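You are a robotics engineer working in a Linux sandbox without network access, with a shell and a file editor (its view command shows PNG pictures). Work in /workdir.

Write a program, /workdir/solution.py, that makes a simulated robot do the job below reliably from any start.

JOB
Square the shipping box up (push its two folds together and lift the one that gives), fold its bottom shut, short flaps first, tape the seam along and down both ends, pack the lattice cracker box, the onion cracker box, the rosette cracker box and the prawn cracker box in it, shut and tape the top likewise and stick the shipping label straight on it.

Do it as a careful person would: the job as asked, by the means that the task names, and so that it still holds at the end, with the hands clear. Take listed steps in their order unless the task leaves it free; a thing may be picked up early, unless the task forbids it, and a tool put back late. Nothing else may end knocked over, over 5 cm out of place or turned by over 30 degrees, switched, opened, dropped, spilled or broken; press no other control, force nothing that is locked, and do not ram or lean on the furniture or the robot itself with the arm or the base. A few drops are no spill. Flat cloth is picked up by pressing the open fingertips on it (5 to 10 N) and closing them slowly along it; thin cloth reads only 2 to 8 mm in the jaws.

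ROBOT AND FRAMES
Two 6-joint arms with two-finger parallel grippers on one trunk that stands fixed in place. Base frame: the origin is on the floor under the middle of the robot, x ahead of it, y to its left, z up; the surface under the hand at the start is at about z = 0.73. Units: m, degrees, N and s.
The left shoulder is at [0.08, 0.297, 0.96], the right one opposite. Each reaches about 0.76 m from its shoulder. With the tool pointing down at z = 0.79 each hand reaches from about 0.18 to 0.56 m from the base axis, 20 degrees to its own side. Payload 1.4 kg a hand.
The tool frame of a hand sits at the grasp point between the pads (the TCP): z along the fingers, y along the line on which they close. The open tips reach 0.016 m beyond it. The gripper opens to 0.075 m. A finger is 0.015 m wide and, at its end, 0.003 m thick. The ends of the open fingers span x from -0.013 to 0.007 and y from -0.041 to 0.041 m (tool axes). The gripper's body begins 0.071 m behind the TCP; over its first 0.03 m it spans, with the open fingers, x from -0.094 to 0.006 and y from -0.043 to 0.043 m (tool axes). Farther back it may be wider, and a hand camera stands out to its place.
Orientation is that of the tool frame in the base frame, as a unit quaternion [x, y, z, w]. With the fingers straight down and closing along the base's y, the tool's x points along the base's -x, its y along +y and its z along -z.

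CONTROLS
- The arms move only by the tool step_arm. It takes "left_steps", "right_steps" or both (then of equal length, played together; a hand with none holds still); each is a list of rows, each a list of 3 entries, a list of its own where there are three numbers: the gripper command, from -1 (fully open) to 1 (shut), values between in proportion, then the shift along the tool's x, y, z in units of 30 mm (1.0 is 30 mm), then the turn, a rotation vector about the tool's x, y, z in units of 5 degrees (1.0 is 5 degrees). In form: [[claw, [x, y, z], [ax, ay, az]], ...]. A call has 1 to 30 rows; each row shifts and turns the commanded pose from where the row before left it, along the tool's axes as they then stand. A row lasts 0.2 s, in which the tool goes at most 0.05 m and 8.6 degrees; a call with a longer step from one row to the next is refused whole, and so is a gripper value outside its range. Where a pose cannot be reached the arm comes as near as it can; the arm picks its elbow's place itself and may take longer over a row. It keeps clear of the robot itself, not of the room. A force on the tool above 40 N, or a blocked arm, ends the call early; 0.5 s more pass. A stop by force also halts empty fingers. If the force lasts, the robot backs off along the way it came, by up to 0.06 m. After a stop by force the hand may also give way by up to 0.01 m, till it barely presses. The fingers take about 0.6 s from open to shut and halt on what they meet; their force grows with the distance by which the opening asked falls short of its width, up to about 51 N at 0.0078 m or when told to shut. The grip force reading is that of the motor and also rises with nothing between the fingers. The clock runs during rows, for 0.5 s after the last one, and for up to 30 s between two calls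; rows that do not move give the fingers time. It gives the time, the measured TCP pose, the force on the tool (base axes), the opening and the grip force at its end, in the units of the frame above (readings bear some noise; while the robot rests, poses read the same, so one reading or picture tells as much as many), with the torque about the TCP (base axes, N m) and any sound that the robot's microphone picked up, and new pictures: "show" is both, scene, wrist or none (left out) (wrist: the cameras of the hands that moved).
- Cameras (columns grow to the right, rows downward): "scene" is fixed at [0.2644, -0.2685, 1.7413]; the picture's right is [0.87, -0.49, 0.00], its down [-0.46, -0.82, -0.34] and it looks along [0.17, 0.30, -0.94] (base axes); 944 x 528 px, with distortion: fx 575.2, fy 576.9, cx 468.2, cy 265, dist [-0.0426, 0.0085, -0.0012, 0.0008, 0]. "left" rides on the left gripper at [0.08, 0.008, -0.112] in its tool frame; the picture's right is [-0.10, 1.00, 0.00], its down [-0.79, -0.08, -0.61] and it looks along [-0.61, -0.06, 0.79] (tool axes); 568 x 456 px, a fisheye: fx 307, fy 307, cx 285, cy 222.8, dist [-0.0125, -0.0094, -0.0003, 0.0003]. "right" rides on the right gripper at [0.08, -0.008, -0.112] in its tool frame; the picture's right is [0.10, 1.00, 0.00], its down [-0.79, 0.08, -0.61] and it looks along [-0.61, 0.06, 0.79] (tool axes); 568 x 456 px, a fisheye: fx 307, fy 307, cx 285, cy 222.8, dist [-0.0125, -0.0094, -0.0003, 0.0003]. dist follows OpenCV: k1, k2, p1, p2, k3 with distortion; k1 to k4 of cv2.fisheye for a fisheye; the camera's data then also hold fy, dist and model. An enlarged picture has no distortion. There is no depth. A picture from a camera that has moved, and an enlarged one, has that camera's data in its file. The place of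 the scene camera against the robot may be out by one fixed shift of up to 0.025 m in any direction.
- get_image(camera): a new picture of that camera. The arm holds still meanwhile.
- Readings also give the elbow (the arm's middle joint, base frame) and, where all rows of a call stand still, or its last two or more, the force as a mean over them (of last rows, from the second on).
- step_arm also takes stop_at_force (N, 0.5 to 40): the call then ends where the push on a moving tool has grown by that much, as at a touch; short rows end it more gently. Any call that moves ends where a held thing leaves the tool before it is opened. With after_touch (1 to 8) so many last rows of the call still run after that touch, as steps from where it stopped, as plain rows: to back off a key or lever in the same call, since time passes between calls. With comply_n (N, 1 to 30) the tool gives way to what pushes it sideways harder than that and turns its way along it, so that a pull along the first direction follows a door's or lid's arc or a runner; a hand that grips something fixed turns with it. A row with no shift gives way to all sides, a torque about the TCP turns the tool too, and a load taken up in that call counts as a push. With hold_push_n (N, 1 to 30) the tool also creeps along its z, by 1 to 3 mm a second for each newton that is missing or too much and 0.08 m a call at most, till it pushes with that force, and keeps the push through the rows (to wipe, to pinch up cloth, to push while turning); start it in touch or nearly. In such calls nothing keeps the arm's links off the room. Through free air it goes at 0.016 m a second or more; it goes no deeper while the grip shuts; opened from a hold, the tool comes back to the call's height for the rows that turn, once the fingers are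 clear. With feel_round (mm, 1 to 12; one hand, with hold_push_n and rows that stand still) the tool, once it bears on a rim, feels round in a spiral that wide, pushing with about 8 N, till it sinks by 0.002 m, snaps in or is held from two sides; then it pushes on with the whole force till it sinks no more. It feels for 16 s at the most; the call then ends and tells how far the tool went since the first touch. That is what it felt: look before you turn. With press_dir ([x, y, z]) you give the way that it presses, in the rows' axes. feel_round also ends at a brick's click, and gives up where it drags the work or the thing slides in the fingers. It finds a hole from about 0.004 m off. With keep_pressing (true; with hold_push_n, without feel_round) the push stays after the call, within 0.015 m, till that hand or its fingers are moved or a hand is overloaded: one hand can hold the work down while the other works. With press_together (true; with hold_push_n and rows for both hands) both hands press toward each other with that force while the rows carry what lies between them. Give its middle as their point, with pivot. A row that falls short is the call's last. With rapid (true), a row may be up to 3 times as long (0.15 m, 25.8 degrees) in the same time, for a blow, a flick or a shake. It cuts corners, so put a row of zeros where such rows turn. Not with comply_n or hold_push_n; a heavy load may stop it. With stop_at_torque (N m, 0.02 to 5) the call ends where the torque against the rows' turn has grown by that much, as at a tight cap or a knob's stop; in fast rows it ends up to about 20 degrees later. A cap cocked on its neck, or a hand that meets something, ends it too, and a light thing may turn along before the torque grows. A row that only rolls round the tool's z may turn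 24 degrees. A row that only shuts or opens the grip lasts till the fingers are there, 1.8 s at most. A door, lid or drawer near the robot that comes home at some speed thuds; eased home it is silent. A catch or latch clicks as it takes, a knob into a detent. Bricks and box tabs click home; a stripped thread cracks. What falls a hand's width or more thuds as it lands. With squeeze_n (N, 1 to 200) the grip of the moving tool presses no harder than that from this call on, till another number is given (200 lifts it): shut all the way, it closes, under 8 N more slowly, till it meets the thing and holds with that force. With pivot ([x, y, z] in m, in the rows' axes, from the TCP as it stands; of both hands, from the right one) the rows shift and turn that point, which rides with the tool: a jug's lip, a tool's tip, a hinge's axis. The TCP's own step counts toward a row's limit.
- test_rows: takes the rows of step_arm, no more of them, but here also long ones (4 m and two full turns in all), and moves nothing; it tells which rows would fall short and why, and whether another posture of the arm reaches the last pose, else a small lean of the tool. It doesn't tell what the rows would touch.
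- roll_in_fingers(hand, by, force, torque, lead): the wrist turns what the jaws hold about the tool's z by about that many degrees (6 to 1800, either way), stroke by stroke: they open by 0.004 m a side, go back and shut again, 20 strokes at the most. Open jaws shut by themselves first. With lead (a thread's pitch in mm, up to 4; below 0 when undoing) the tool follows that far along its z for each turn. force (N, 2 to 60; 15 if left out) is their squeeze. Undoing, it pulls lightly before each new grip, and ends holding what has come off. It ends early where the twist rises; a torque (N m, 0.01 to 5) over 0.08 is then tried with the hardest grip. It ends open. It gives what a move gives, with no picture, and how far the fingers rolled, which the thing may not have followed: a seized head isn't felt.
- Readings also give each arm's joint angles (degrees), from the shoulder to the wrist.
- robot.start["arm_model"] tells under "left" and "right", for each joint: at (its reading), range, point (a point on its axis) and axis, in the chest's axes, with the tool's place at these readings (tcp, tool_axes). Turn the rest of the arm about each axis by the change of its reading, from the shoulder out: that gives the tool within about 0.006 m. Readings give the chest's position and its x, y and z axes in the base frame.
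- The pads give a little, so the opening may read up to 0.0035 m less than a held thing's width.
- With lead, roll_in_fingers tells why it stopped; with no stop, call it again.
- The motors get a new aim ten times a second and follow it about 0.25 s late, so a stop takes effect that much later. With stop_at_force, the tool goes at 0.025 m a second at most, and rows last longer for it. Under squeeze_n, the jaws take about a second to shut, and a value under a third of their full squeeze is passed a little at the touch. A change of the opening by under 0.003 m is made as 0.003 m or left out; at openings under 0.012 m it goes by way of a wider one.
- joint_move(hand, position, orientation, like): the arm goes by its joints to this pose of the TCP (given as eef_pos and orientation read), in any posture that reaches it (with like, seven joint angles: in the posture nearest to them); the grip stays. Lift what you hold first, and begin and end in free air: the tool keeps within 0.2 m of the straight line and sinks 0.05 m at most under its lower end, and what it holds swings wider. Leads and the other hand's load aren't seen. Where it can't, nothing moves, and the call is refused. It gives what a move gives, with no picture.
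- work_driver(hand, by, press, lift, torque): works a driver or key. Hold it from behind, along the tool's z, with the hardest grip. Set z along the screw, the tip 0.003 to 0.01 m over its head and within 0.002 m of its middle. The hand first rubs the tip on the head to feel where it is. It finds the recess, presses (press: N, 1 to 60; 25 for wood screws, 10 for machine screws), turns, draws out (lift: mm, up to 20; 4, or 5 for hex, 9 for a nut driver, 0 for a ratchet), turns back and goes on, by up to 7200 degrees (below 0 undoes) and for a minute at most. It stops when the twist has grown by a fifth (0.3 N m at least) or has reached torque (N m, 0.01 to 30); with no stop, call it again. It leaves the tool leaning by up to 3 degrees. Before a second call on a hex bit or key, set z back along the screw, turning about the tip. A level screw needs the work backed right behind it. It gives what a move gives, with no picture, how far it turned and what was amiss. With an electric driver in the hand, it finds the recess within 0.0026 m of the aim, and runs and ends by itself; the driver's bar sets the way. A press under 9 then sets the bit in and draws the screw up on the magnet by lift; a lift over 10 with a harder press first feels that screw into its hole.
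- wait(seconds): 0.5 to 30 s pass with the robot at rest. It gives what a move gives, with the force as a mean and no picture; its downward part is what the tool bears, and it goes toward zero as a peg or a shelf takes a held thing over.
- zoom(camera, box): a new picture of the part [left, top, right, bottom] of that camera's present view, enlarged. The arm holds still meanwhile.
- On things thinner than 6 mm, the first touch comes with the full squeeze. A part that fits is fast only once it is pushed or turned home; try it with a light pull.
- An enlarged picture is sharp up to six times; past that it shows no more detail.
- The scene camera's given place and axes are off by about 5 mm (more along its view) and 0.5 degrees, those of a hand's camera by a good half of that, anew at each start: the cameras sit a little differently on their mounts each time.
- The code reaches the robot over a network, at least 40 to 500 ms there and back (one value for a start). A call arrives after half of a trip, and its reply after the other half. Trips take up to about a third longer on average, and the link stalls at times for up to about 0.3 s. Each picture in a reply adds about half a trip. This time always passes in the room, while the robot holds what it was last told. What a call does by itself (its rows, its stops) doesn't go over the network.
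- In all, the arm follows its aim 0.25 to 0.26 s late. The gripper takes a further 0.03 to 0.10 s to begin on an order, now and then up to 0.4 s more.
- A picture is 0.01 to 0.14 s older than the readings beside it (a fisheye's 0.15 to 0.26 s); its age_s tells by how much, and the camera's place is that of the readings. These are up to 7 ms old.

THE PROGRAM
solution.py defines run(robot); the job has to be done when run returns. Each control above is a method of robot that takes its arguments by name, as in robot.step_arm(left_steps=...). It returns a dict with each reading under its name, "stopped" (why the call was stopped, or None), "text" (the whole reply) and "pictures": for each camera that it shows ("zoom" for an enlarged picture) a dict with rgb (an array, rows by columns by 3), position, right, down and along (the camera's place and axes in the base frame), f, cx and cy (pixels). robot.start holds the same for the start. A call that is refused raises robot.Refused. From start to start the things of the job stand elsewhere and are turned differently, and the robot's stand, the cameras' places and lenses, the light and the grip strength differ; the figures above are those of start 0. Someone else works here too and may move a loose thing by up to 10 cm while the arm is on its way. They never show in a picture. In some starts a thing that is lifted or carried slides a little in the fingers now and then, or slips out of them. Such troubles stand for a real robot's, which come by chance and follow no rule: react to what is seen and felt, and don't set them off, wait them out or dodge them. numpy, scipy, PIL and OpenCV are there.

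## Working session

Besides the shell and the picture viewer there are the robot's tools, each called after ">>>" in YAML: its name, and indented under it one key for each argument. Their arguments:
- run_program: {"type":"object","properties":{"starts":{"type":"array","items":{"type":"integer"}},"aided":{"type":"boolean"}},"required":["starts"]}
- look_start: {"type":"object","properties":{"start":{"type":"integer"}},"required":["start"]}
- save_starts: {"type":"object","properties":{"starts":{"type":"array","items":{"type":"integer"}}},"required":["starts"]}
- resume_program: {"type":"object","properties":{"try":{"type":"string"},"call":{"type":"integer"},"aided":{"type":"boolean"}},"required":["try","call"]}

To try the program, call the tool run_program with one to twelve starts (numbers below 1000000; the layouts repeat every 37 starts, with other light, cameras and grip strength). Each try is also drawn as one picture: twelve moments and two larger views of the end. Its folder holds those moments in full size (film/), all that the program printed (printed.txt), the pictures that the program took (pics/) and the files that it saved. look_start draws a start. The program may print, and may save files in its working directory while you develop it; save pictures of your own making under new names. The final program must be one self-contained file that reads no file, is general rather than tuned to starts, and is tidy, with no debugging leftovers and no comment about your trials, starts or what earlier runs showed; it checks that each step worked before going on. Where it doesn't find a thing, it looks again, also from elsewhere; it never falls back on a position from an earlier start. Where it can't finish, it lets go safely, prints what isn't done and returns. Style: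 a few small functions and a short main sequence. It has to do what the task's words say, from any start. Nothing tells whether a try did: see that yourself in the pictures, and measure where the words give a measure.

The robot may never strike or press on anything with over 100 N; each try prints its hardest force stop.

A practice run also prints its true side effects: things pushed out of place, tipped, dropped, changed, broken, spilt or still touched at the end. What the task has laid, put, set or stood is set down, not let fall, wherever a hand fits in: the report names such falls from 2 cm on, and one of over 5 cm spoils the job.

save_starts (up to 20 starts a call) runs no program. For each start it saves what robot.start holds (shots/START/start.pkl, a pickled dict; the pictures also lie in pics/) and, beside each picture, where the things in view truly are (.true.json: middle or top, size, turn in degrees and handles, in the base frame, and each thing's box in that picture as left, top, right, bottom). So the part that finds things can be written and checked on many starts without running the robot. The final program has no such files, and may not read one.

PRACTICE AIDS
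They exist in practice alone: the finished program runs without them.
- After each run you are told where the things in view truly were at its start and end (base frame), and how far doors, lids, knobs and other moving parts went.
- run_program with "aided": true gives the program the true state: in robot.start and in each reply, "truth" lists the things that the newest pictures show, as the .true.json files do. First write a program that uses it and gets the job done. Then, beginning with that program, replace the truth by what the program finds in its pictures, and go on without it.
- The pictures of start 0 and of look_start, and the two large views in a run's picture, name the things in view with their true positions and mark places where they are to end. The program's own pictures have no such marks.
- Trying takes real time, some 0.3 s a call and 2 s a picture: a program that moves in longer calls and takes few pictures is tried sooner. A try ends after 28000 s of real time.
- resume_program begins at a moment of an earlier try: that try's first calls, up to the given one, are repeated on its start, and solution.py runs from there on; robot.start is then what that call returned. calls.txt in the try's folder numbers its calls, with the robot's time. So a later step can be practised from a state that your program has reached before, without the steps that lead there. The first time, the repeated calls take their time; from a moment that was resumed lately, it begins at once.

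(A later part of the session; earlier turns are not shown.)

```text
truly, at the end (base frame, m): shipping box middle [0.535, -0.266, 0.861], turned -63.0 degrees; lattice cracker box middle [0.421, 0.12, 0.749], turned -73.0 degrees; shipping box inside top [0.608, -0.229, 0.906], turned -63.0 degrees; onion cracker box middle [0.45, 0.247, 0.749], turned 88.0 degrees; rosette cracker box middle [0.556, 0.126, 0.749], turned -33.0 degrees; prawn cracker box middle [0.473, 0.348, 0.749], turned 3.0 degrees; shipping label middle [0.675, 0.216, 0.805], turned -64.0 degrees; red tape gun middle [0.541, -0.554, 0.759], turned 38.0 degrees; shipping box front bottom flap middle [0.571, -0.248, 0.912], turned to 90.2 degrees (shut 90.0, open 0.0); shipping box left wall middle [0.556, -0.127, 0.861], turned to 92.0 degrees (shut 90.0, open 0.0); shipping box front top flap middle [0.535, -0.266, 0.77], turned to 0.3 degrees (shut 90.0, open 0.0); shipping box right bottom flap middle [0.638, -0.29, 0.908], turned to 89.9 degrees (shut 90.0, open 0.0); shipping box right wall middle [0.658, -0.326, 0.861], turned to 92.0 degrees (shut 90.0, open 0.0); shipping box left bottom flap middle [0.576, -0.162, 0.908], turned to 89.9 degrees (shut 90.0, open 0.0); shipping box left top flap middle [0.556, -0.127, 0.774], turned to 1.0 degrees (shut 90.0, open 0.0); label feeder middle [0.699, 0.227, 0.767], turned -64.0 degrees
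truly, parts that move: shipping box left bottom flap turns from 90 (shut) to 0 (open) degrees: 0 at the start, 0 to 169.4 on the way, 89.9 at the end; shipping box front bottom flap turns from 90 (shut) to 0 (open) degrees: 0 at the start, -6.9 to 90.3 on the way, 90.2 at the end; shipping box left wall turns from 90 (shut) to 0 (open) degrees: 2 at the start, 2 to 111.2 on the way, 92 at the end; shipping box back bottom flap turns from 90 (shut) to 0 (open) degrees: 0 at the start, -5.1 to 90.3 on the way, 90.2 at the end; shipping box left top flap turns from 90 (shut) to 0 (open) degrees: 0 at the start, -1 to 1.5 on the way, 1 at the end; shipping box front top flap turns from 90 (shut) to 0 (open) degrees: 0 at the start, -2.4 to 8.7 on the way, 0.3 at the end; shipping box back wall turns from 90 (shut) to 0 (open) degrees: 178 at the start, 68.8 to 178 on the way, 88 at the end; shipping box back top flap turns from 90 (shut) to 0 (open) degrees: 0 at the start, -0.3 to 1.7 on the way, 1.2 at the end
Trouble in turn_over: the box cannot be slid to where it is needed
Trouble in turn_over: the box cannot be slid to where it is needed
Trouble in turn_over: the box cannot be slid to where it is needed
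Trouble in turn_over: the box cannot be slid to where it is needed
Trouble in turn_over: the box cannot be slid to where it is needed
Trouble in turn_over: the box cannot be slid to where it is needed
Trouble in turn_over: the box cannot be slid to where it is needed
Trouble in turn_over: the box cannot be slid to where it is needed
Not done: turn over, pack, fold short flaps, fold long flaps, tape seam, take label, stick label, tidy up, check label

start 339: the program ran to its end; ended at 2228 s after 1503 calls; force stops 1, the hardest at 40 N; side effects: none; picture: runs/155_start339/film.png
truly, at the start (base frame, m): lattice cracker box middle [0.333, 0.018, 0.749], turned -116.0 degrees; shipping box inside top [0.32, -0.213, 0.813], turned -164.0 degrees; onion cracker box middle [0.468, 0.074, 0.749], turned -124.0 degrees; rosette cracker box middle [0.457, -0.051, 0.749], turned -135.0 degrees; prawn cracker box middle [0.656, -0.026, 0.749], turned 165.0 degrees; shipping label middle [0.562, -0.119, 0.805], turned -130.0 degrees; shipping box left wall middle [0.361, -0.247, 0.738], turned to 2.0 degrees (shut 90.0, open 0.0); shipping box left top flap middle [0.385, -0.332, 0.738], turned to 0.0 degrees (shut 90.0, open 0.0); shipping box left bottom flap middle [0.338, -0.163, 0.738], turned to 0.0 degrees (shut 90.0, open 0.0); shipping box front top flap middle [0.357, -0.344, 0.732], turned to 0.0 degrees (shut 90.0, open 0.0); shipping box front bottom flap middle [0.308, -0.168, 0.732], turned to 0.0 degrees (shut 90.0, open 0.0); shipping box back wall middle [0.178, -0.299, 0.741], turned to 178.0 degrees (shut 90.0, open 0.0); shipping box back top flap middle [0.203, -0.387, 0.741], turned to 0.0 degrees (shut 90.0, open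 0.0); shipping box back bottom flap middle [0.154, -0.211, 0.741], turned to 0.0 degrees (shut 90.0, open 0.0); label feeder middle [0.582, -0.136, 0.767], turned -130.0 degrees; leaflet middle [0.472, -0.601, 0.863], turned -136.0 degrees
truly, at the end (base frame, m): shipping box middle [0.329, -0.221, 0.782], turned 139.0 degrees; shipping label middle [0.407, -0.134, 0.836], turned -131.0 degrees; red tape gun middle [0.051, -0.517, 0.759], turned -3.0 degrees; shipping box front top flap middle [0.356, -0.19, 0.833], turned to 90.1 degrees (shut 90.0, open 0.0); leaflet middle [0.472, -0.601, 0.863], turned -136.0 degrees; shipping box left top flap middle [0.439, -0.206, 0.829], turned to 89.8 degrees (shut 90.0, open 0.0); shipping box right wall middle [0.299, -0.088, 0.782], turned to 91.7 degrees (shut 90.0, open 0.0); shipping box right top flap middle [0.329, -0.115, 0.829], turned to 89.8 degrees (shut 90.0, open 0.0); shipping box left wall middle [0.469, -0.233, 0.782], turned to 91.7 degrees (shut 90.0, open 0.0); shipping box back top flap middle [0.413, -0.131, 0.833], turned to 89.9 degrees (shut 90.0, open 0.0); shipping box back wall middle [0.439, -0.1, 0.782], turned to 88.3 degrees (shut 90.0, open 0.0)
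truly, parts that move: shipping box left wall turns from 90 (shut) to 0 (open) degrees: 2 at the start, 2 to 113.5 on the way, 91.7 at the end; shipping box left top flap turns from 90 (shut) to 0 (open) degrees: 0 at the start, -3.4 to 97.4 on the way, 89.8 at the end; shipping box left bottom flap turns from 90 (shut) to 0 (open) degrees: 0 at the start, -0.7 to 165.9 on the way, 89.7 at the end; shipping box front top flap turns from 90 (shut) to 0 (open) degrees: 0 at the start, -7.5 to 90.3 on the way, 90.1 at the end; shipping box front bottom flap turns from 90 (shut) to 0 (open) degrees: 0 at the start, -7.4 to 90.3 on the way, 90 at the end; shipping box back wall turns from 90 (shut) to 0 (open) degrees: 178 at the start, 66.5 to 178 on the way, 88.3 at the end; shipping box back top flap turns from 90 (shut) to 0 (open) degrees: 0 at the start, -4.1 to 89.9 on the way, 89.9 at the end; shipping box back bottom flap turns from 90 (shut) to 0 (open) degrees: 0 at the start, -5 to 90.3 on the way, 90 at the end
Trouble in unfold: the flat box would not open
Trouble in tape_seam: the tape does not run
Trouble in pack: the prawn cracker box could not be packed
Trouble in check_label: the label does not lie straight on the box
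```

```bash
cd /workdir; cat /tmp/m3.py; for s in 327 332 338 339; do echo $s; ls runs/155_start$s | tr '\n' ' '; ls runs/155_start$s/pics | grep scene.png | sort -n | sed 's/_scene.png//' | tr '\n' ' '; echo; done; cat src/g_fold.py; ls /tmp/*.py | tr '\n' ' '
```

```text
import sys
from PIL import Image, ImageDraw
W=int(sys.argv[1]); w,h=340,273; A=sys.argv[2:]
out=Image.new('RGB',(W*w,((len(A)+W-1)//W)*h))
for i,a in enumerate(A):
    s,n=a.split(':'); c=dict(s='scene',l='left',r='right')[n[-1]]
    im=Image.open('/workdir/runs/%s_start%s/pics/%03d_%s.png'%(__import__('os').environ.get('R','151'),s,int(n[:-1]),c)).convert('RGB')
    if c=='scene': im=im.crop((260,90,740,475))
    im=im.resize((w,h)); ImageDraw.Draw(im).text((4,4),a,fill=(255,255,0)); out.paste(im,((i%W)*w,(i//W)*h))
out.save('/workdir/pics/a.png')
327
calls.txt film film.png pics printed.txt solution.py 000 008 016 024 032 038 047 056 065 067 070 081 092 095 119 125 138 143 159 163 171 174 177 180 184 189 197 201 205 211 224 231 239 242 248 261 268 276 280 284 288 294 312 319 327 331 337 349 355 363 367 373 383 393 396 401 409 413 417 423 434 440 455 459 473 485 498 508 512 522 532 552 561 564 568 581 593 597 610 619 622 626 639 651 660 663 667 679 690 699 702 706 719 731 735 748 757 771 775 785 788 792 804 816 825 828 832 844 856 860 872 876 889 893 904 907 
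332
calls.txt film film.png pics printed.txt solution.py 000 008 016 024 032 038 047 056 065 067 070 080 083 099 105 119 124 138 143 158 163 171 174 177 182 198 203 219 223 236 247 257 268 272 288 296 300 312 320 348 364 370 447 456 458 464 472 476 480 486 506 511 525 530 539 554 564 580 586 600 604 612 627 637 650 654 667 671 686 696 706 710 741 750 782 799 808 811 816 822 830 836 842 848 855 858 864 874 880 886 893 900 903 909 918 925 932 938 
338
calls.txt film film.png pics printed.txt solution.py 000 008 017 026 035 041 050 059 068 070 074 091 096 103 106 109 112 115 120 135 140 157 161 174 186 196 208 212 229 239 243 255 263 298 314 321 395 400 409 418 427 436 445 454 463 472 
339
calls.txt film film.png pics printed.txt solution.py 000 008 016 025 033 039 048 056 064 066 072 086 092 099 114 119 127 130 133 136 139 143 155 160 168 172 176 180 185 200 206 214 218 223 255 261 269 273 277 282 296 302 310 314 319 331 341 344 349 357 361 366 378 384 392 396 400 405 418 424 440 444 458 470 481 495 499 517 527 531 546 554 581 597 603 667 672 675 679 692 709 725 731 824 829 834 842 846 850 856 874 878 891 896 905 919 924 934 950 959 975 982 987 994 999 1006 1011 1018 1023 1030 1035 1042 1047 1054 1059 1066 1071 1078 1083 1090 1095 1102 1107 1114 1119 1126 1131 1138 1143 1150 1157 1164 1172 1176 1189 1195 1209 1213 1232 1235 1243 1256 1260 1272 1282 1290 1294 1320 1328 1361 1378 1384 1459 1464 1469 1474 1484 1488 1511 1513 1521 1524 1527 1530 


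# ---------------------------------------------------------------- folding

BEFORE_PUSH = level((-0.005, -0.018, -4), 0)
LID_POINTS = grid((-0.085, 0, 0.085), (-0.06, 0.06), [LID - 0.002])


def short_flap_station(box, first):
    """The short flaps are folded beginning with the arm first."""
    second = box.rig.other(first)
    goals = [(second, near_grip(40 if first.side < 0 else 90)(second.side)), (first, end_grip(first.side))] + [(box.rig.left, end_grip(1, angle)) for angle in (0, 58)]
    for arm in box.rig.arms:
        goals += [(arm, on_short_flap(arm.side, 0)), (arm, (on_short_flap(arm.side, 60), 4 * arm.side * X - 6 * Z))]
    goals += [(arm, (on_short_flap(arm.side, 165), -4 * arm.side * X)) for arm in box.rig.arms if arm.side > 0 or arm is first]
    z = STANDING if first.side < 0 else UPRIGHT
    return Station(box.scene, z, (0.45, -0.08, -85), range(-21, 22, 7), goals)


def bend_short_flap(box, arm, aside):
    """Bends a short flap far down into the box, so that it springs back to level; returns whether it did.

    The push is made aside, by the wall that is held, since it would otherwise shear the box and jam the flap.
    """
    rig, (other, wall, _), side = box.rig, box.grip, arm.side
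    B, e, this = box.wall(wall), side * X, np.arange(4) == (LEFT if side > 0 else RIGHT)
    held = inverse(B) @ other.pose

    def on(angle):
        return on_short_flap(side, angle, aside)

    def push(angle, tries):
        force = np.interp(angle, (0, 20, 60, 80), (1, 4, 4, 2)) * spin(1, side * angle) @ e
        give = np.interp(angle, (0, 22, 45, 70), (0, 0.008, 0.008, 0)) * e
        rig.settle({arm: (shifted(on(angle), give), force), other: (held, -force * X)}, B, tries, slack=0.025)

    def following(angle):
        return shifted(on(angle), (inverse(B) @ other.pose - held)[:3, 3] * [1, 1, 0])

    def beyond(angle):
        return (inverse(B) @ arm.pose - following(angle))[:3, 3] @ e

    def bent(angle):
        return dict(upper=np.where(this, angle, box.upper))

    def look(angle, or_else):
        vars(box).update(bent(angle), shear=89, T=B)
        box.look(0.012, 5, np.where(this, 15, 4), [or_else])

    def back_off():
        rig.go({arm: [arm.pose, B @ shifted(on(0), -0.07 * e)], other: B @ held}, speed=0.015)
        vars(box).update(bent(5), shear=72 if box.empty else 90)
        box.T = B @ skew(box.shear, -wall)
        box.look(0.015, 8)
        return False

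    box.scene.transit(arm, B @ shifted(on(0), -(0.035 + 0.12 * toward(box.shear)[0]) * e), 0.062)
    rig.go({arm: shifted(on(0), -0.02 * e)}, B, speed=0.012)
    for angle in (0, 12, 22, 32):
        push(angle, 2)
    look(28, dict(bent(13), shear=107, T=B @ skew(107, -wall)))
    if box.shear > 99 and box.empty:
        return back_off()
    for angle, tries in ((45, 3), (60, 1), (80, 1)):
        push(angle, tries)
    if beyond(80) < -0.025:
        return back_off()
    rig.go({arm: [on(110), (on(140), -2 * e), (on(166), -4 * e)], other: [held, (held, 2 * e), (held, 4 * e)]}, B, speed=0.012)
    for _ in range(5):
        if beyond(166) > 0.002:
            rig.go({arm: (following(166), -4 * e), other: (held, 4 * e)}, B, 1, 0.03)
    rig.go({arm: [on(140), on(110), on(80), on(50), shifted(on(30), -0.03 * e + 0.025 * Z)], other: held}, B, speed=0.02)
    look(90, bent(150))
    box.upper = np.minimum(box.upper, 90)
    return box.upper[this] > 70


def fold_short_flap(box, arm, asides):
    done = box.upper[LEFT if arm.side > 0 else RIGHT] > 78
    check(done or any(bend_short_flap(box, arm, aside) for aside in asides), "a short flap would not stay down")


def spread_far_flap(box):
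    """Bends the far flap outward, since it stops the short flaps if it leans in."""
    held = box.grip
    box.take(box.rig.left, 1, end_grip)
    box.bend(end_grip, -29)
    box.bend(end_grip, -5)
    box.leave(box.rig.left)
    box.grip = held
    box.look()


def trap_short_flap(box):
    """Holds the right flap down on the load while the far flap swings over it."""
    rig, (left, right), B = box.rig, box.rig.arms, box.T
    held = inverse(B) @ left.pose @ inverse(end_grip(1, -4))
    box.scene.transit(right, B @ shifted(holding_short_flap(0), 0.04 * X), 0)
    for angle in (0, 15, 30, 45, 60, 80, 97):
        rig.settle({right: holding_short_flap(angle), left: held @ end_grip(1, -4)}, B)
    for angle in (20, 40, 60):
        rig.settle({right: holding_short_flap(97), left: held @ end_grip(1, angle)}, B)
    rig.go({right: [holding_short_flap(80), holding_short_flap(50), shifted(holding_short_flap(30), (0.05, 0, 0.01))]}, B, speed=0.015)
    box.upper[[RIGHT, FAR]] = 86, 58


def fold_short_flaps(box):
    """Each short flap is pushed against a hold on the long flap that keeps the box square."""
    empty = box.empty
    first, second = box.rig.arms[::-1] if empty else box.rig.arms
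    grip = near_grip(box.shear)
    box.take(second, -1, grip)
    box.bend(grip, -8)
    goal = short_flap_station(box, first).best()[0]
    box.scene.watch(first, goal)
    box.carry(goal @ skew(box.shear, 1), 0.025 if box.shear < 60 else 0.006)
    box.look()
    if box.shear < 60:
        square(box)
    if box.upper[FAR] > 2.5 and not empty:
        spread_far_flap(box)
    fold_short_flap(box, first, (-0.033, -0.038, -0.028) if empty else (-0.022,) * 3)
    box.take(first, 1, end_grip)
    box.leave(second)
    box.bend(end_grip, -4)
    if empty:
        fold_short_flap(box, second, (0, 0, 0))
        box.take(second, 1, end_grip)
        box.leave(first)
        box.bend(end_grip, 58)
    else:
        trap_short_flap(box)
    box.look()
    check(box.upper[[LEFT, RIGHT]].min() > 75 and box.upper[FAR] > 40, "the short flaps are not under the far flap")
    box.hold(box.rig.left, 1)


def taping_station(box, z):
    left, right = box.rig.arms
    gunner = holding(copy.copy(right), "gun", TAPING_GRIP)
    goals = [(left, BEFORE_PUSH @ end_grip(1, 58)), (left, end_grip(1, 28)), (right, BEFORE_PUSH @ on_near_flap(0)),
             (right, (on_near_flap(90), -11 * Z)), (left, on_far_flap(15, 0.06)), (left, (on_far_flap(88, 0.044), -10 * Z)),
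             (left, (on_lid(0), -14 * Z))]
    goals += [(gunner, (rolling(x, height, tilt) @ TAPING_GRIP, np.array(force))) for x, height, tilt, force in (
        (0.145, -0.055, LEAD, (0, 0, 0)), (0.145, 0.03, LEAD, (0, 0, 0)), (0, 0.012, 0, (0, 0, -7)), (-0.09, 0.012, 50, (0, 0, -5)),
        (-0.15, -0.055, 50, (0, 0, 0)), (-0.125, -0.055, 32, (4, 0, 0)))]
    goals += [] if z == STANDING else [(left, laying(1)[:, None]), (right, on_label(0.025, 0))]
    return Station(box.scene, z, (0.47, -0.12, -40), range(-24, 19, 6), goals)


def lift_off(box, arm, away):
    """Takes a pressing hand off the lid: first its force, then straight up, then away."""
    T = inverse(box.T) @ arm.pose
    box.rig.go({arm: [T, raised(T, 0.03), shifted(T, away)]}, box.T, speed=0.015)


def press_seam(box, stages):
    """Brings the left hand's two fingers down on the long flaps; a stage is the far flap's angle and the jaws' width."""
    rig, left, B = box.rig, box.rig.left, box.T
    box.scene.transit(left, B @ raised(on_far_flap(*stages[0]), 0.045), stages[0][1])
    for angle, width in (*stages, (80, 0.044)):
        left.jaws = width
        rig.settle({left: on_far_flap(angle, width)}, B, slack=0.027)
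    rig.settle({left: (on_far_flap(88, 0.044), -10 * Z)}, B, learn=0.5, touching=[left])
    box.upper = np.full(4, 90.)


def fold_near_flap(box, goal):
    """Turns the box by its far flap and folds the near flap, which pushes the box on a little."""
    scene, rig, (left, right) = box.scene, box.rig, box.rig.arms
    if not box.grip:
        box.take(left, 1, end_grip)
        box.bend(end_grip, 58)
    scene.watch(right, goal)
    box.carry(goal @ BEFORE_PUSH, 0.003)
    box.look()
    B, rest = box.T, np.clip(box.upper[NEAR], 0, 60)
    held = inverse(B) @ left.pose @ inverse(end_grip(1, 58))
    scene.transit(right, B @ shifted(on_near_flap(rest), -0.035 * spin(0, -rest) @ Y), 0.06)
    for near in [rest] + [angle for angle in (15, 28, 42, 56, 72, 88) if angle > rest + 6]:
        far, force = np.interp(near, (15, 28, 56), (58, 52, 28)), min(7, (near - rest) / 2) * spin(0, -near) @ Y
        give = 0.013 * min(1, (near - rest) / 28, max(72 - near, 0) / 30) * Y
        rig.settle({right: (shifted(on_near_flap(near), give), force), left: (held @ end_grip(1, far), -force[1] * Y)}, B, 4, 0.004, slack=0.03)
        check(left.width > 0.001, "the far flap slipped out of the left hand")
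    rig.settle({right: (on_near_flap(90), -11 * Z)}, B, learn=0.7, touching=[right])
    box.leave(left)
    box.upper[[NEAR, FAR]] = 88, 27
    shift = box.look(bend=(2, 2, 8, 8), unlikely=[dict(upper=np.array([90, 90, 5, 30.]))])
    check(box.upper[NEAR] > 70 and shift < 0.055, "the near flap did not go down")


def fold_long_flaps(box):
    """Ends with the left hand pressing on both; they may be held down already by a piece of tape."""
    station = taping_station(box, STANDING if box.empty else UPRIGHT)
    if box.upper.min() > 80:
        slide(box, station, LID_POINTS)
        press_seam(box, [(64, 0.044)])
    else:
        fold_near_flap(box, station.best()[0])
        press_seam(box, ((15, 0.06), (32, 0.06), (48, 0.05), (64, 0.044)))
        lift_off(box, box.rig.right, (0, -0.06, 0.07))
    box.look(bend=(1, 1, 8, 8), unlikely=[dict(upper=np.array([90, 90, 45, 90.]))])
    check(box.upper.min() > 80, "the long flaps are not held down")
/tmp/a1.py /tmp/a2.py /tmp/a3.py /tmp/c1.py /tmp/c2.py /tmp/c3.py /tmp/c4.py /tmp/c5.py /tmp/c6.py /tmp/c7.py /tmp/c8.py /tmp/c9.py /tmp/d1.py /tmp/d2.py /tmp/devrun.py /tmp/dry.py /tmp/e.py /tmp/e1.py /tmp/e2.py /tmp/e3.py /tmp/e4.py /tmp/e5.py /tmp/e6.py /tmp/ed.py /tmp/ex0.py /tmp/ex1.py /tmp/ex2.py /tmp/ex3.py /tmp/extra1.py /tmp/f1.py /tmp/f2.py /tmp/f3.py /tmp/final_A.py /tmp/final_B.py /tmp/final_C0.py /tmp/final_C1.py /tmp/g1.py /tmp/g2.py /tmp/g3.py /tmp/g4.py /tmp/g5.py /tmp/h2.py /tmp/h2o.py /tmp/hd.py /tmp/k1.py /tmp/k10.py /tmp/k11.py /tmp/k12.py /tmp/k2.py /tmp/k3.py /tmp/k3o.py /tmp/k4.py /tmp/k5.py /tmp/k6.py /tmp/k7.py /tmp/k8.py /tmp/k8o.py /tmp/k9.py /tmp/k9o.py /tmp/keep.py /tmp/m1.py /tmp/m2.py /tmp/m3.py /tmp/o1.py /tmp/o2.py /tmp/o3.py /tmp/p1.py /tmp/p10.py /tmp/p1o.py /tmp/p2.py /tmp/p3.py /tmp/p4.py /tmp/p5.py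 /tmp/p6.py /tmp/p7.py /tmp/p8.py /tmp/p9.py /tmp/pb.py /tmp/pb2.py /tmp/pb3.py /tmp/pb4.py /tmp/plt.py /tmp/probe.py /tmp/probe2.py /tmp/q.py /tmp/q1.py /tmp/q2.py /tmp/s1.py /tmp/s10.py /tmp/s11.py /tmp/s12.py /tmp/s13.py /tmp/s14.py /tmp/s15.py /tmp/s16.py /tmp/s17.py /tmp/s18.py /tmp/s19.py /tmp/s2.py /tmp/s20.py /tmp/s21.py /tmp/s22.py /tmp/s3.py /tmp/s4.py /tmp/s5.py /tmp/s6.py /tmp/s7.py /tmp/s8.py /tmp/s9.py /tmp/st.py /tmp/sv.py /tmp/t.py /tmp/t1.py /tmp/t10.py /tmp/t11.py /tmp/t12.py /tmp/t13.py /tmp/t14.py /tmp/t15.py /tmp/t16.py /tmp/t17.py /tmp/t2.py /tmp/t20.py /tmp/t21.py /tmp/t3.py /tmp/t4.py /tmp/t5.py /tmp/t6.py /tmp/t7.py /tmp/t8.py /tmp/t9.py /tmp/top.py /tmp/top2.py /tmp/u1.py /tmp/u2.py /tmp/v1.py /tmp/v2.py /tmp/v3.py /tmp/v4.py /tmp/v5.py /tmp/x.py /tmp/x1.py /tmp/x2.py 
```

View /workdir/runs/155_start332/film.png

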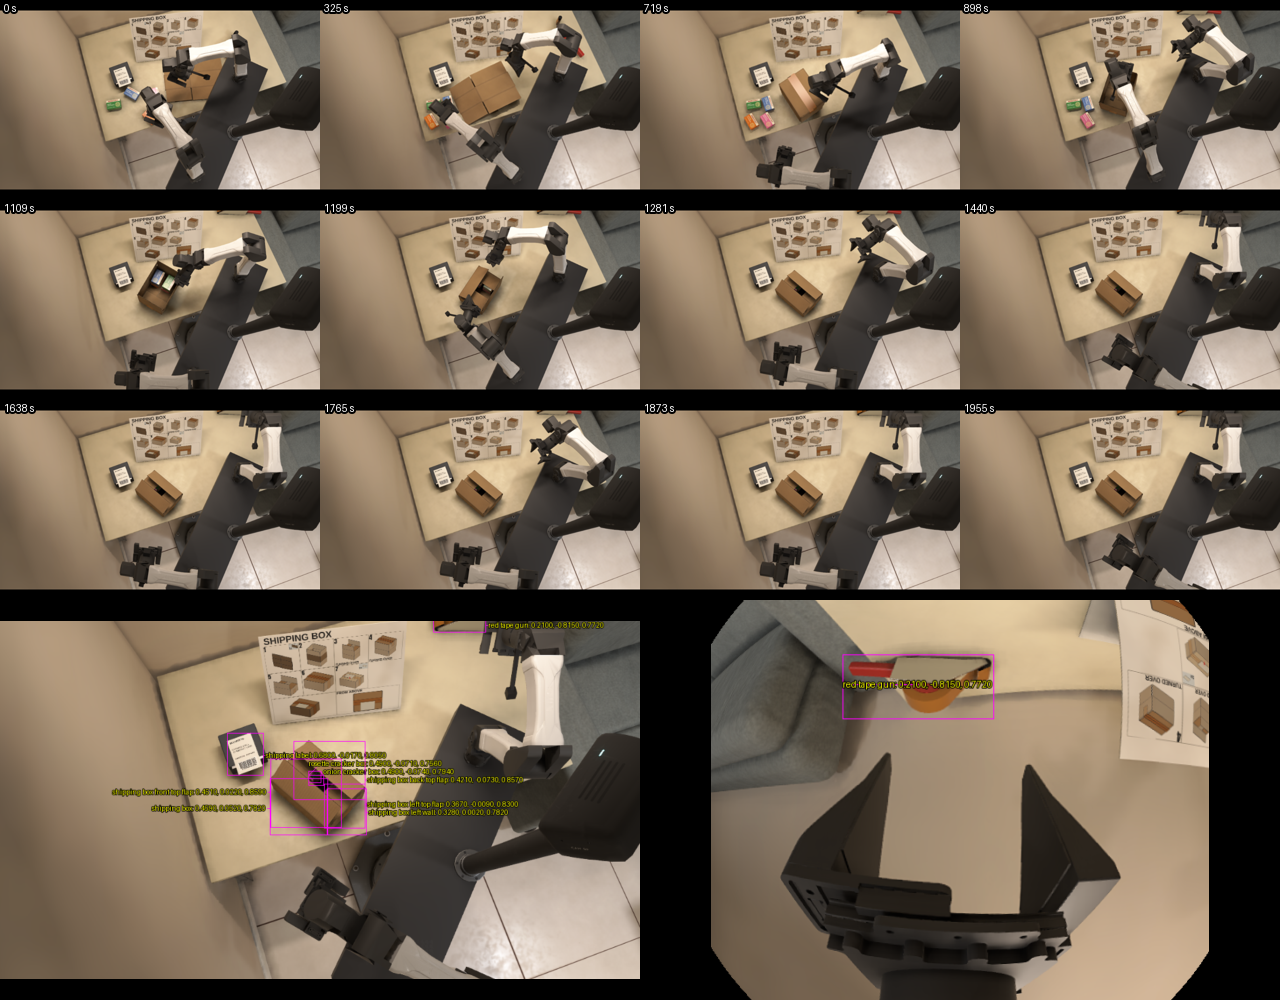

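View /workdir/runs/155_start338/film.png

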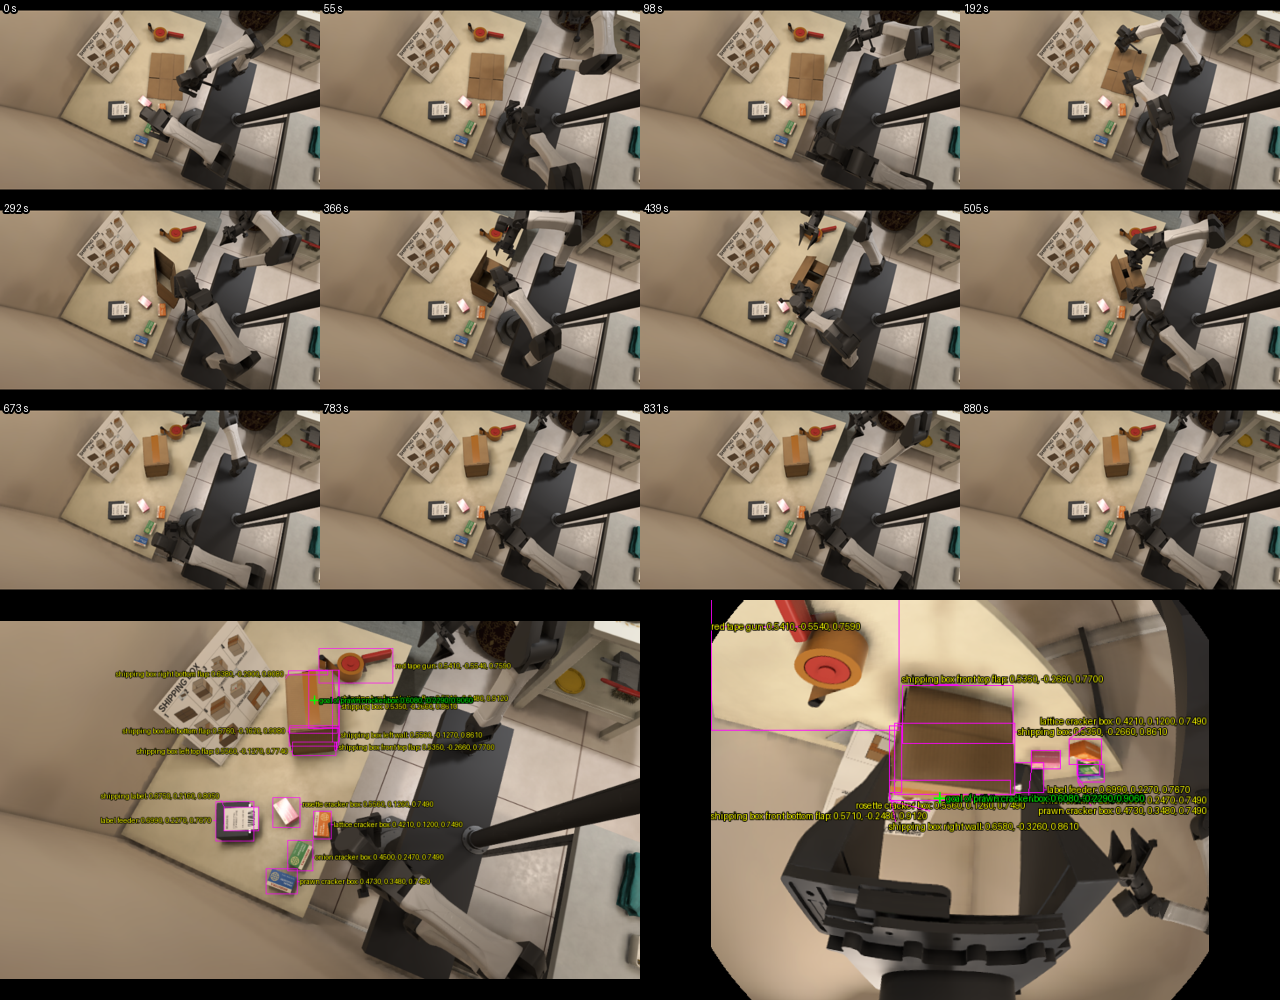

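```bash
cd /workdir; cat /tmp/sv.py; echo ----; cat /tmp/s21.py; echo ----; cat /tmp/s22.py; echo ---; cat /tmp/h2.py; echo ---; sed -n 295,336p src/c_vision.py; ls runs/155_start332/pics | grep png | sort -n | awk -F_ '$1>=741' | tr '\n' ' '; echo; ls runs/155_start338/pics | grep png | sort -n | awk -F_ '$1>=255' | tr '\n' ' '
```

```text
# offline replay of a survey: python3 sv.py RUN_startN ...
exec(open('/tmp/h2.py').read())
def truth_of(n):
    out={}
    for f in glob.glob(f'/workdir/shots/{n%37}/pics/*.true.json'):
        t=json.load(open(f)); out.update({x['name']:x for x in (t if isinstance(t,list) else t['things'])})
    return out
def true_spot(TR,name):
    if name=='flat':
        i=TR.get('shipping box inside'); return i and np.r_[(np.array(i['top'])+0.08*toward(i['yaw'])+0.045*toward(i['yaw']+90))[:2],i['yaw']]
    t=TR.get(dict(label='shipping label',gun='red tape gun').get(name,name+' cracker box'))
    if not t: return None
    if name=='gun': return np.r_[(np.array(t['centre'])+spin(2,t['yaw'])@[-0.0934,-0.017,0])[:2],t['yaw']]
    return np.r_[t['centre'][:2],t['yaw']+90*(name=='label')]
def off(TR,name,T):
    t=true_spot(TR,name)
    if t is None: return '(%.2f,%.2f,%.0f)'%tuple(spot_of(T))
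    d=spot_of(T)-t; return '%.0f,%.0f/%.0f'%(d[0]*1000,d[1]*1000,wrapped(d[2]))
SH=[]; _F=Fit.__init__
def _i(s,*a,**k): _F(s,*a,**k); SH.append(s.share)
Fit.__init__=_i
class Replay(Fake):
    def __init__(s,d):
        n=int(d.split('start')[-1]); Fake.__init__(s,n%37); s.files=sorted(f for f in glob.glob(f'/workdir/runs/{d}/pics/*.png'))
        s.start['pictures']={c:loadpic(f'/workdir/runs/{d}/pics/000_{c}.png') for c in('scene','left','right')}
        s.q={c:[f for f in s.files if f.endswith(c+'.png')][1:] for c in('scene','left','right')}; s.TR=truth_of(n)
    def get_image(s,camera): return dict(pictures={camera:loadpic(s.q[camera].pop(0))})
def replay(d):
    r=Replay(d); s=Scene(Rig(r)); m0={a:inverse(pose(Fake(int(d.split('start')[-1])%37).start[a.name+'_eef_pos'],Rotation.from_quat(r.start[a.name+'_orientation']).as_matrix()))@camera_pose(Fake(int(d.split('start')[-1])%37).start['pictures'][a.name]) for a in s.rig.arms}
    for a in s.rig.arms: a.camera=m0[a]
    def park(arm): arm.q=np.array([5 if arm.side>0 else -65,-35,110,65,90,0.]); arm.aim=arm.pose
    def transit(arm,*a,**k): arm.q=arm.ik(camera_pose(loadpic(r.q[arm.name][0]))@inverse(m0[arm]))+arm.offset; arm.aim=arm.pose
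    s.park=park; s.rig.transit=transit; s.rig.grip=lambda *a,**k:0; s.postures=lambda arm,count,*t:range(count)
    if int(d[:3])<94:
        s.postures=lambda arm,count,*t:range(6); r.q['scene']=r.q['scene'][:1]*20; v0=s.view; keep={}
        def view(arm=None):
            if arm: return v0(arm)
            if not keep: keep[0]=v0()
            return copy.copy(keep[0])
        s.view=view; [park(a) for a in s.rig.arms]; view()
    s.seek=lambda n:print(' SEEK',n,end='')
    f0=s.find; s.seen=[]
    def find(name,views,*a,**k):
        SH.clear(); ok=f0(name,views,*a,**k); s.seen.append((name,views)); print('',name[:3],ok and off(r.TR,name,s.at[name]),'/'.join('%.0f'%(100*x) for x in SH),end=';'); SH.clear(); return ok
    s.find=find; s.TR=r.TR
    return s
if __name__=='__main__' and sys.argv[0].endswith('sv.py'):
  for d in sys.argv[1:]:
    s=replay(d); t=time.time(); print(d,end='')
    try: s.survey()
    except (Trouble,IndexError) as e: print(' EXC',repr(e),end='')
    print('\n   =>',*[n[:3]+' '+off(s.TR,n,T)+';' for n,T in s.at.items()],'%.0fs'%(time.time()-t))
----
exec(open('/tmp/s15.py').read().rsplit("if __name__",1)[0])
s=load('152_322',60); s.park=lambda a:0
n=sorted(int(f.split('/')[-1].split('_')[0]) for f in glob.glob(s.dir+'/pics/*_scene.png'))
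for k in (376,439,n[-1]):
    s.at.pop('gun',None); ok=s.find('gun',[vw(s,'%d_scene'%k)]); print(k,ok,ok and spot_of(s.at['gun']),ok and toppled(s,'gun'))
r=s.rig.right
print('handiness',handiness(s,'gun',[r]),'readiness',readiness(s,'gun')[1])
way,grip,e=next_drag(s); print(spot_of(way[-1]),e)
print(clear_away(s,'gun'))
print(s.box.T, slanted(s,r,'gun',s.at['gun'],HANDLE_GRIPS)[1])
----
exec(open('/tmp/s15.py').read().rsplit("if __name__",1)[0])
def path(d,tag,aside=None):
    s=load(d,tag); r,l=s.rig.right,s.rig.left; s.at.pop('gun',None)
    p=loadpic(aside); r.q=r.ik(camera_pose(p)@inverse(r.camera))+r.offset; r.aim=r.pose; r.width=r.jaws=0.022
    holding(r,'gun',GUN_GRIP); l.q=l.ik(s.box.T@on_far_flap(90,0.06)); s.box.upper=np.full(4,90.)
    W=[r.aim]+r.route(s.box.T@rolling(0.1,0.06,LEAD,-0.05)@TAPING_GRIP,s.blocks(),l.spheres())
    print(d)
    for T in W[::2]:
        G=T@inverse(GUN_GRIP); print('  tcp',T[:3,3],'hub',place(G,HUB),'gun x',G[:3,0],'z',G[:3,2],'q',r.ik(T).round())
path('152_322',60,'/workdir/runs/152_start322/pics/683_right.png')
---
import re,os,sys,glob,json,pickle,time; os.chdir('/tmp')
from PIL import Image
exec(''.join(open(f).read() for f in sorted(glob.glob('/workdir/src/[a-x]_*.py'))))
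np.set_printoptions(precision=3,suppress=True,linewidth=200)
def tile(ims,cols,w,out='/workdir/pics/a.png'):
    ims=[cv2.resize(i,(w,int(i.shape[0]*w/i.shape[1])),interpolation=cv2.INTER_AREA) for i in ims]; h=max(i.shape[0] for i in ims); o=np.zeros((h*-(-len(ims)//cols),w*cols,3),np.uint8)
    for k,i in enumerate(ims): o[k//cols*h:k//cols*h+len(i),k%cols*w:k%cols*w+w]=i
    Image.fromarray(o).save(out)
def loadpic(f):
    p=json.load(open(f[:-4]+'.json')); p['rgb']=np.array(Image.open(f).convert('RGB')); p['dist']=np.array(p.get('dist',[0]*5)); return p
def draw(view,fits=(),r=1):
    im=np.ascontiguousarray(view.picture['rgb']).copy(); im[view.free<0.5]=im[view.free<0.5]//2+np.array([0,0,60],np.uint8)
    for f in fits:
        for e in f.edges():
            if e.view is view:
                for (u,v),o in zip(e.uv,e.outline): cv2.circle(im,(int(round(u)),int(round(v))),r,(255,0,0) if o else (0,255,255),-1)
    return im
class Fake:
    class Refused(Exception): pass
    def __init__(s,n): s.start=pickle.load(open(f'/workdir/shots/{n}/start.pkl','rb'))
    def get_image(s,camera): return s.start
    def step_arm(s,**k):
        for h in('left','right'):
            if h+'_steps' in k:
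                T=pose(s.start[h+'_eef_pos'],Rotation.from_quat(s.start[h+'_orientation']).as_matrix())
                for g,d,w in k[h+'_steps']: T=T@pose(np.array(d)*0.03,Rotation.from_rotvec(np.array(w)*5,degrees=True).as_matrix())
                s.start[h+'_eef_pos']=T[:3,3]; s.start[h+'_orientation']=Rotation.from_matrix(T[:3,:3]).as_quat(); s.start[h+'_grip_width']=(1-g)*0.0375
        return s.start
HS={}
def hashed(d):
    if d not in HS: HS[d]={int(np.array(Image.open(g).convert('RGB'))[::7,::7].sum()):g for g in glob.glob(d+'/pics/*.png')}
    return HS[d]
def undump(d,views):
    out=[]
    for T,spread,free,(n,name,tone) in views:
        f=hashed(d)[n]
        v=View(loadpic(f),T,(1,1),tone); v.spread=spread; v.free=np.unpackbits(free)[:v.free.size].reshape(v.free.shape).astype(np.float32); v.file=f; out.append(v)
    return out
---
def carton(shear=90, upper=(0, 0, 0, 0), lower=(0, 0, 0, 0)):
    """The box's faces: for the left, right, near and far wall in turn, the wall, its upper and its lower flap."""
    across, faces = toward(shear), []
    walls = ((-0.111 * X, -across, 0.081, 0.047), (0.111 * X, across, 0.081, 0.047),
             (-0.081 * across, X, 0.111, 0.051), (0.081 * across, -X, 0.111, 0.051))
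    for (middle, run, half, hinge), *angles in zip(walls, upper, lower):
        faces.append([middle, half * run, hinge * Z])
        for end, (along, inward, _) in zip((Z, -Z), toward(angles)):
            out = 0.04 * (along * end + inward * np.cross(Z, run))
            faces.append([middle + hinge * end + out, (half - 0.003) * run, out])
    return np.array(faces)


def cracker_model(colour):
    return model((np.delete(brick((0.0425, 0.027, 0.019)), 4, 0), colour), (sheet(0, -0.0065, 0.0425, 0.0205, 0.019), colour),
                 (sheet(0, 0.0205, 0.0425, 0.0065, 0.019), "band"))


def resting(faces, R):
    """The height of a model's frame when it is turned by R and touches the table."""
    heights = faces @ R[2]
    return TABLE + (np.abs(heights[:, 1:]).sum(1) - heights[:, 0]).max()


def fallen_gun(roll, pitch):
    """The form of the gun when it is rolled about its handle and has its nose raised."""
    R, (faces, colours) = spin(1, -pitch) @ spin(0, roll), THINGS["gun"][0]
    underside, shades = model((disc(HUB - 0.026 * Z, 0.035), "red"), (disc(HUB - 0.025 * Z, 0.051), "roll"),
                              (drum(ROLLER, 0.012, 60), "roll"), (PLATE, "band"))
    faces = np.vstack([faces, underside]) @ R.T
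    reach = np.abs(faces[:, 1:]).sum(1)
    low, high = (faces[:, 0] - reach).min(0), (faces[:, 0] + reach).max(0)
    leans = [lean for lean in (-35, 35, -55, 55, -90, 90) if abs(wrapped(lean - roll)) in (35, 55, 90, 125)]
    turns = [(spin(1, dip) @ spin(0, lean) @ R.T, abs(lean) ** 2 / 400 + dip / 6) for lean in leans for dip in (0, 15, 30)]
    return (faces, colours + shades), resting(faces, EYE), (high + low) / 2, (high - low) / 2, *turns


def rim(x, y):
    return np.vstack([sheet(s * x, 0, 0.03, y) for s in (1, -1)] + [sheet(0, s * y, x, 0.03) for s in (1, -1)])


CRACKERS = ("lattice", "onion", "rosette", "prawn")
741_scene.png 742_left.png 743_right.png 750_scene.png 751_left.png 752_right.png 782_scene.png 783_left.png 784_right.png 799_scene.png 800_left.png 801_right.png 808_scene.png 809_left.png 810_right.png 811_scene.png 812_left.png 813_right.png 816_scene.png 817_left.png 818_right.png 822_scene.png 823_left.png 824_right.png 826_right.png 828_right.png 830_scene.png 832_right.png 834_right.png 836_scene.png 838_left.png 840_left.png 842_scene.png 844_left.png 846_left.png 848_scene.png 855_scene.png 856_left.png 857_right.png 858_scene.png 859_left.png 860_right.png 864_scene.png 865_left.png 866_right.png 869_right.png 872_right.png 874_scene.png 876_right.png 878_right.png 880_scene.png 882_left.png 884_left.png 886_scene.png 888_left.png 891_left.png 893_scene.png 900_scene.png 901_left.png 902_right.png 903_scene.png 904_left.png 905_right.png 909_scene.png 910_left.png 911_right.png 914_right.png 916_right.png 918_scene.png 921_right.png 923_right.png 925_scene.png 927_left.png 930_left.png 932_scene.png 934_left.png 936_left.png 938_scene.png 
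255_scene.png 256_left.png 263_scene.png 264_left.png 265_right.png 298_scene.png 299_left.png 300_right.png 314_scene.png 315_left.png 316_right.png 321_scene.png 322_left.png 323_right.png 330_right.png 333_right.png 384_right.png 395_scene.png 396_left.png 397_right.png 400_scene.png 401_left.png 402_right.png 409_scene.png 410_left.png 411_right.png 418_scene.png 419_left.png 420_right.png 427_scene.png 428_left.png 429_right.png 436_scene.png 437_left.png 438_right.png 445_scene.png 446_left.png 447_right.png 454_scene.png 455_left.png 456_right.png 463_scene.png 464_left.png 465_right.png 472_scene.png 473_left.png 474_right.png 
```

```bash
cd /workdir; R=155 python3 /tmp/m3.py 5 338:255s 338:263s 338:298s 338:314s 338:321s 338:395s 338:400s 327:327s 327:355s 327:367s 327:383s 327:401s 327:417s 327:423s 327:434s 327:440s 327:455s 327:459s 327:473s 327:498s
```

```text
(no output)
```

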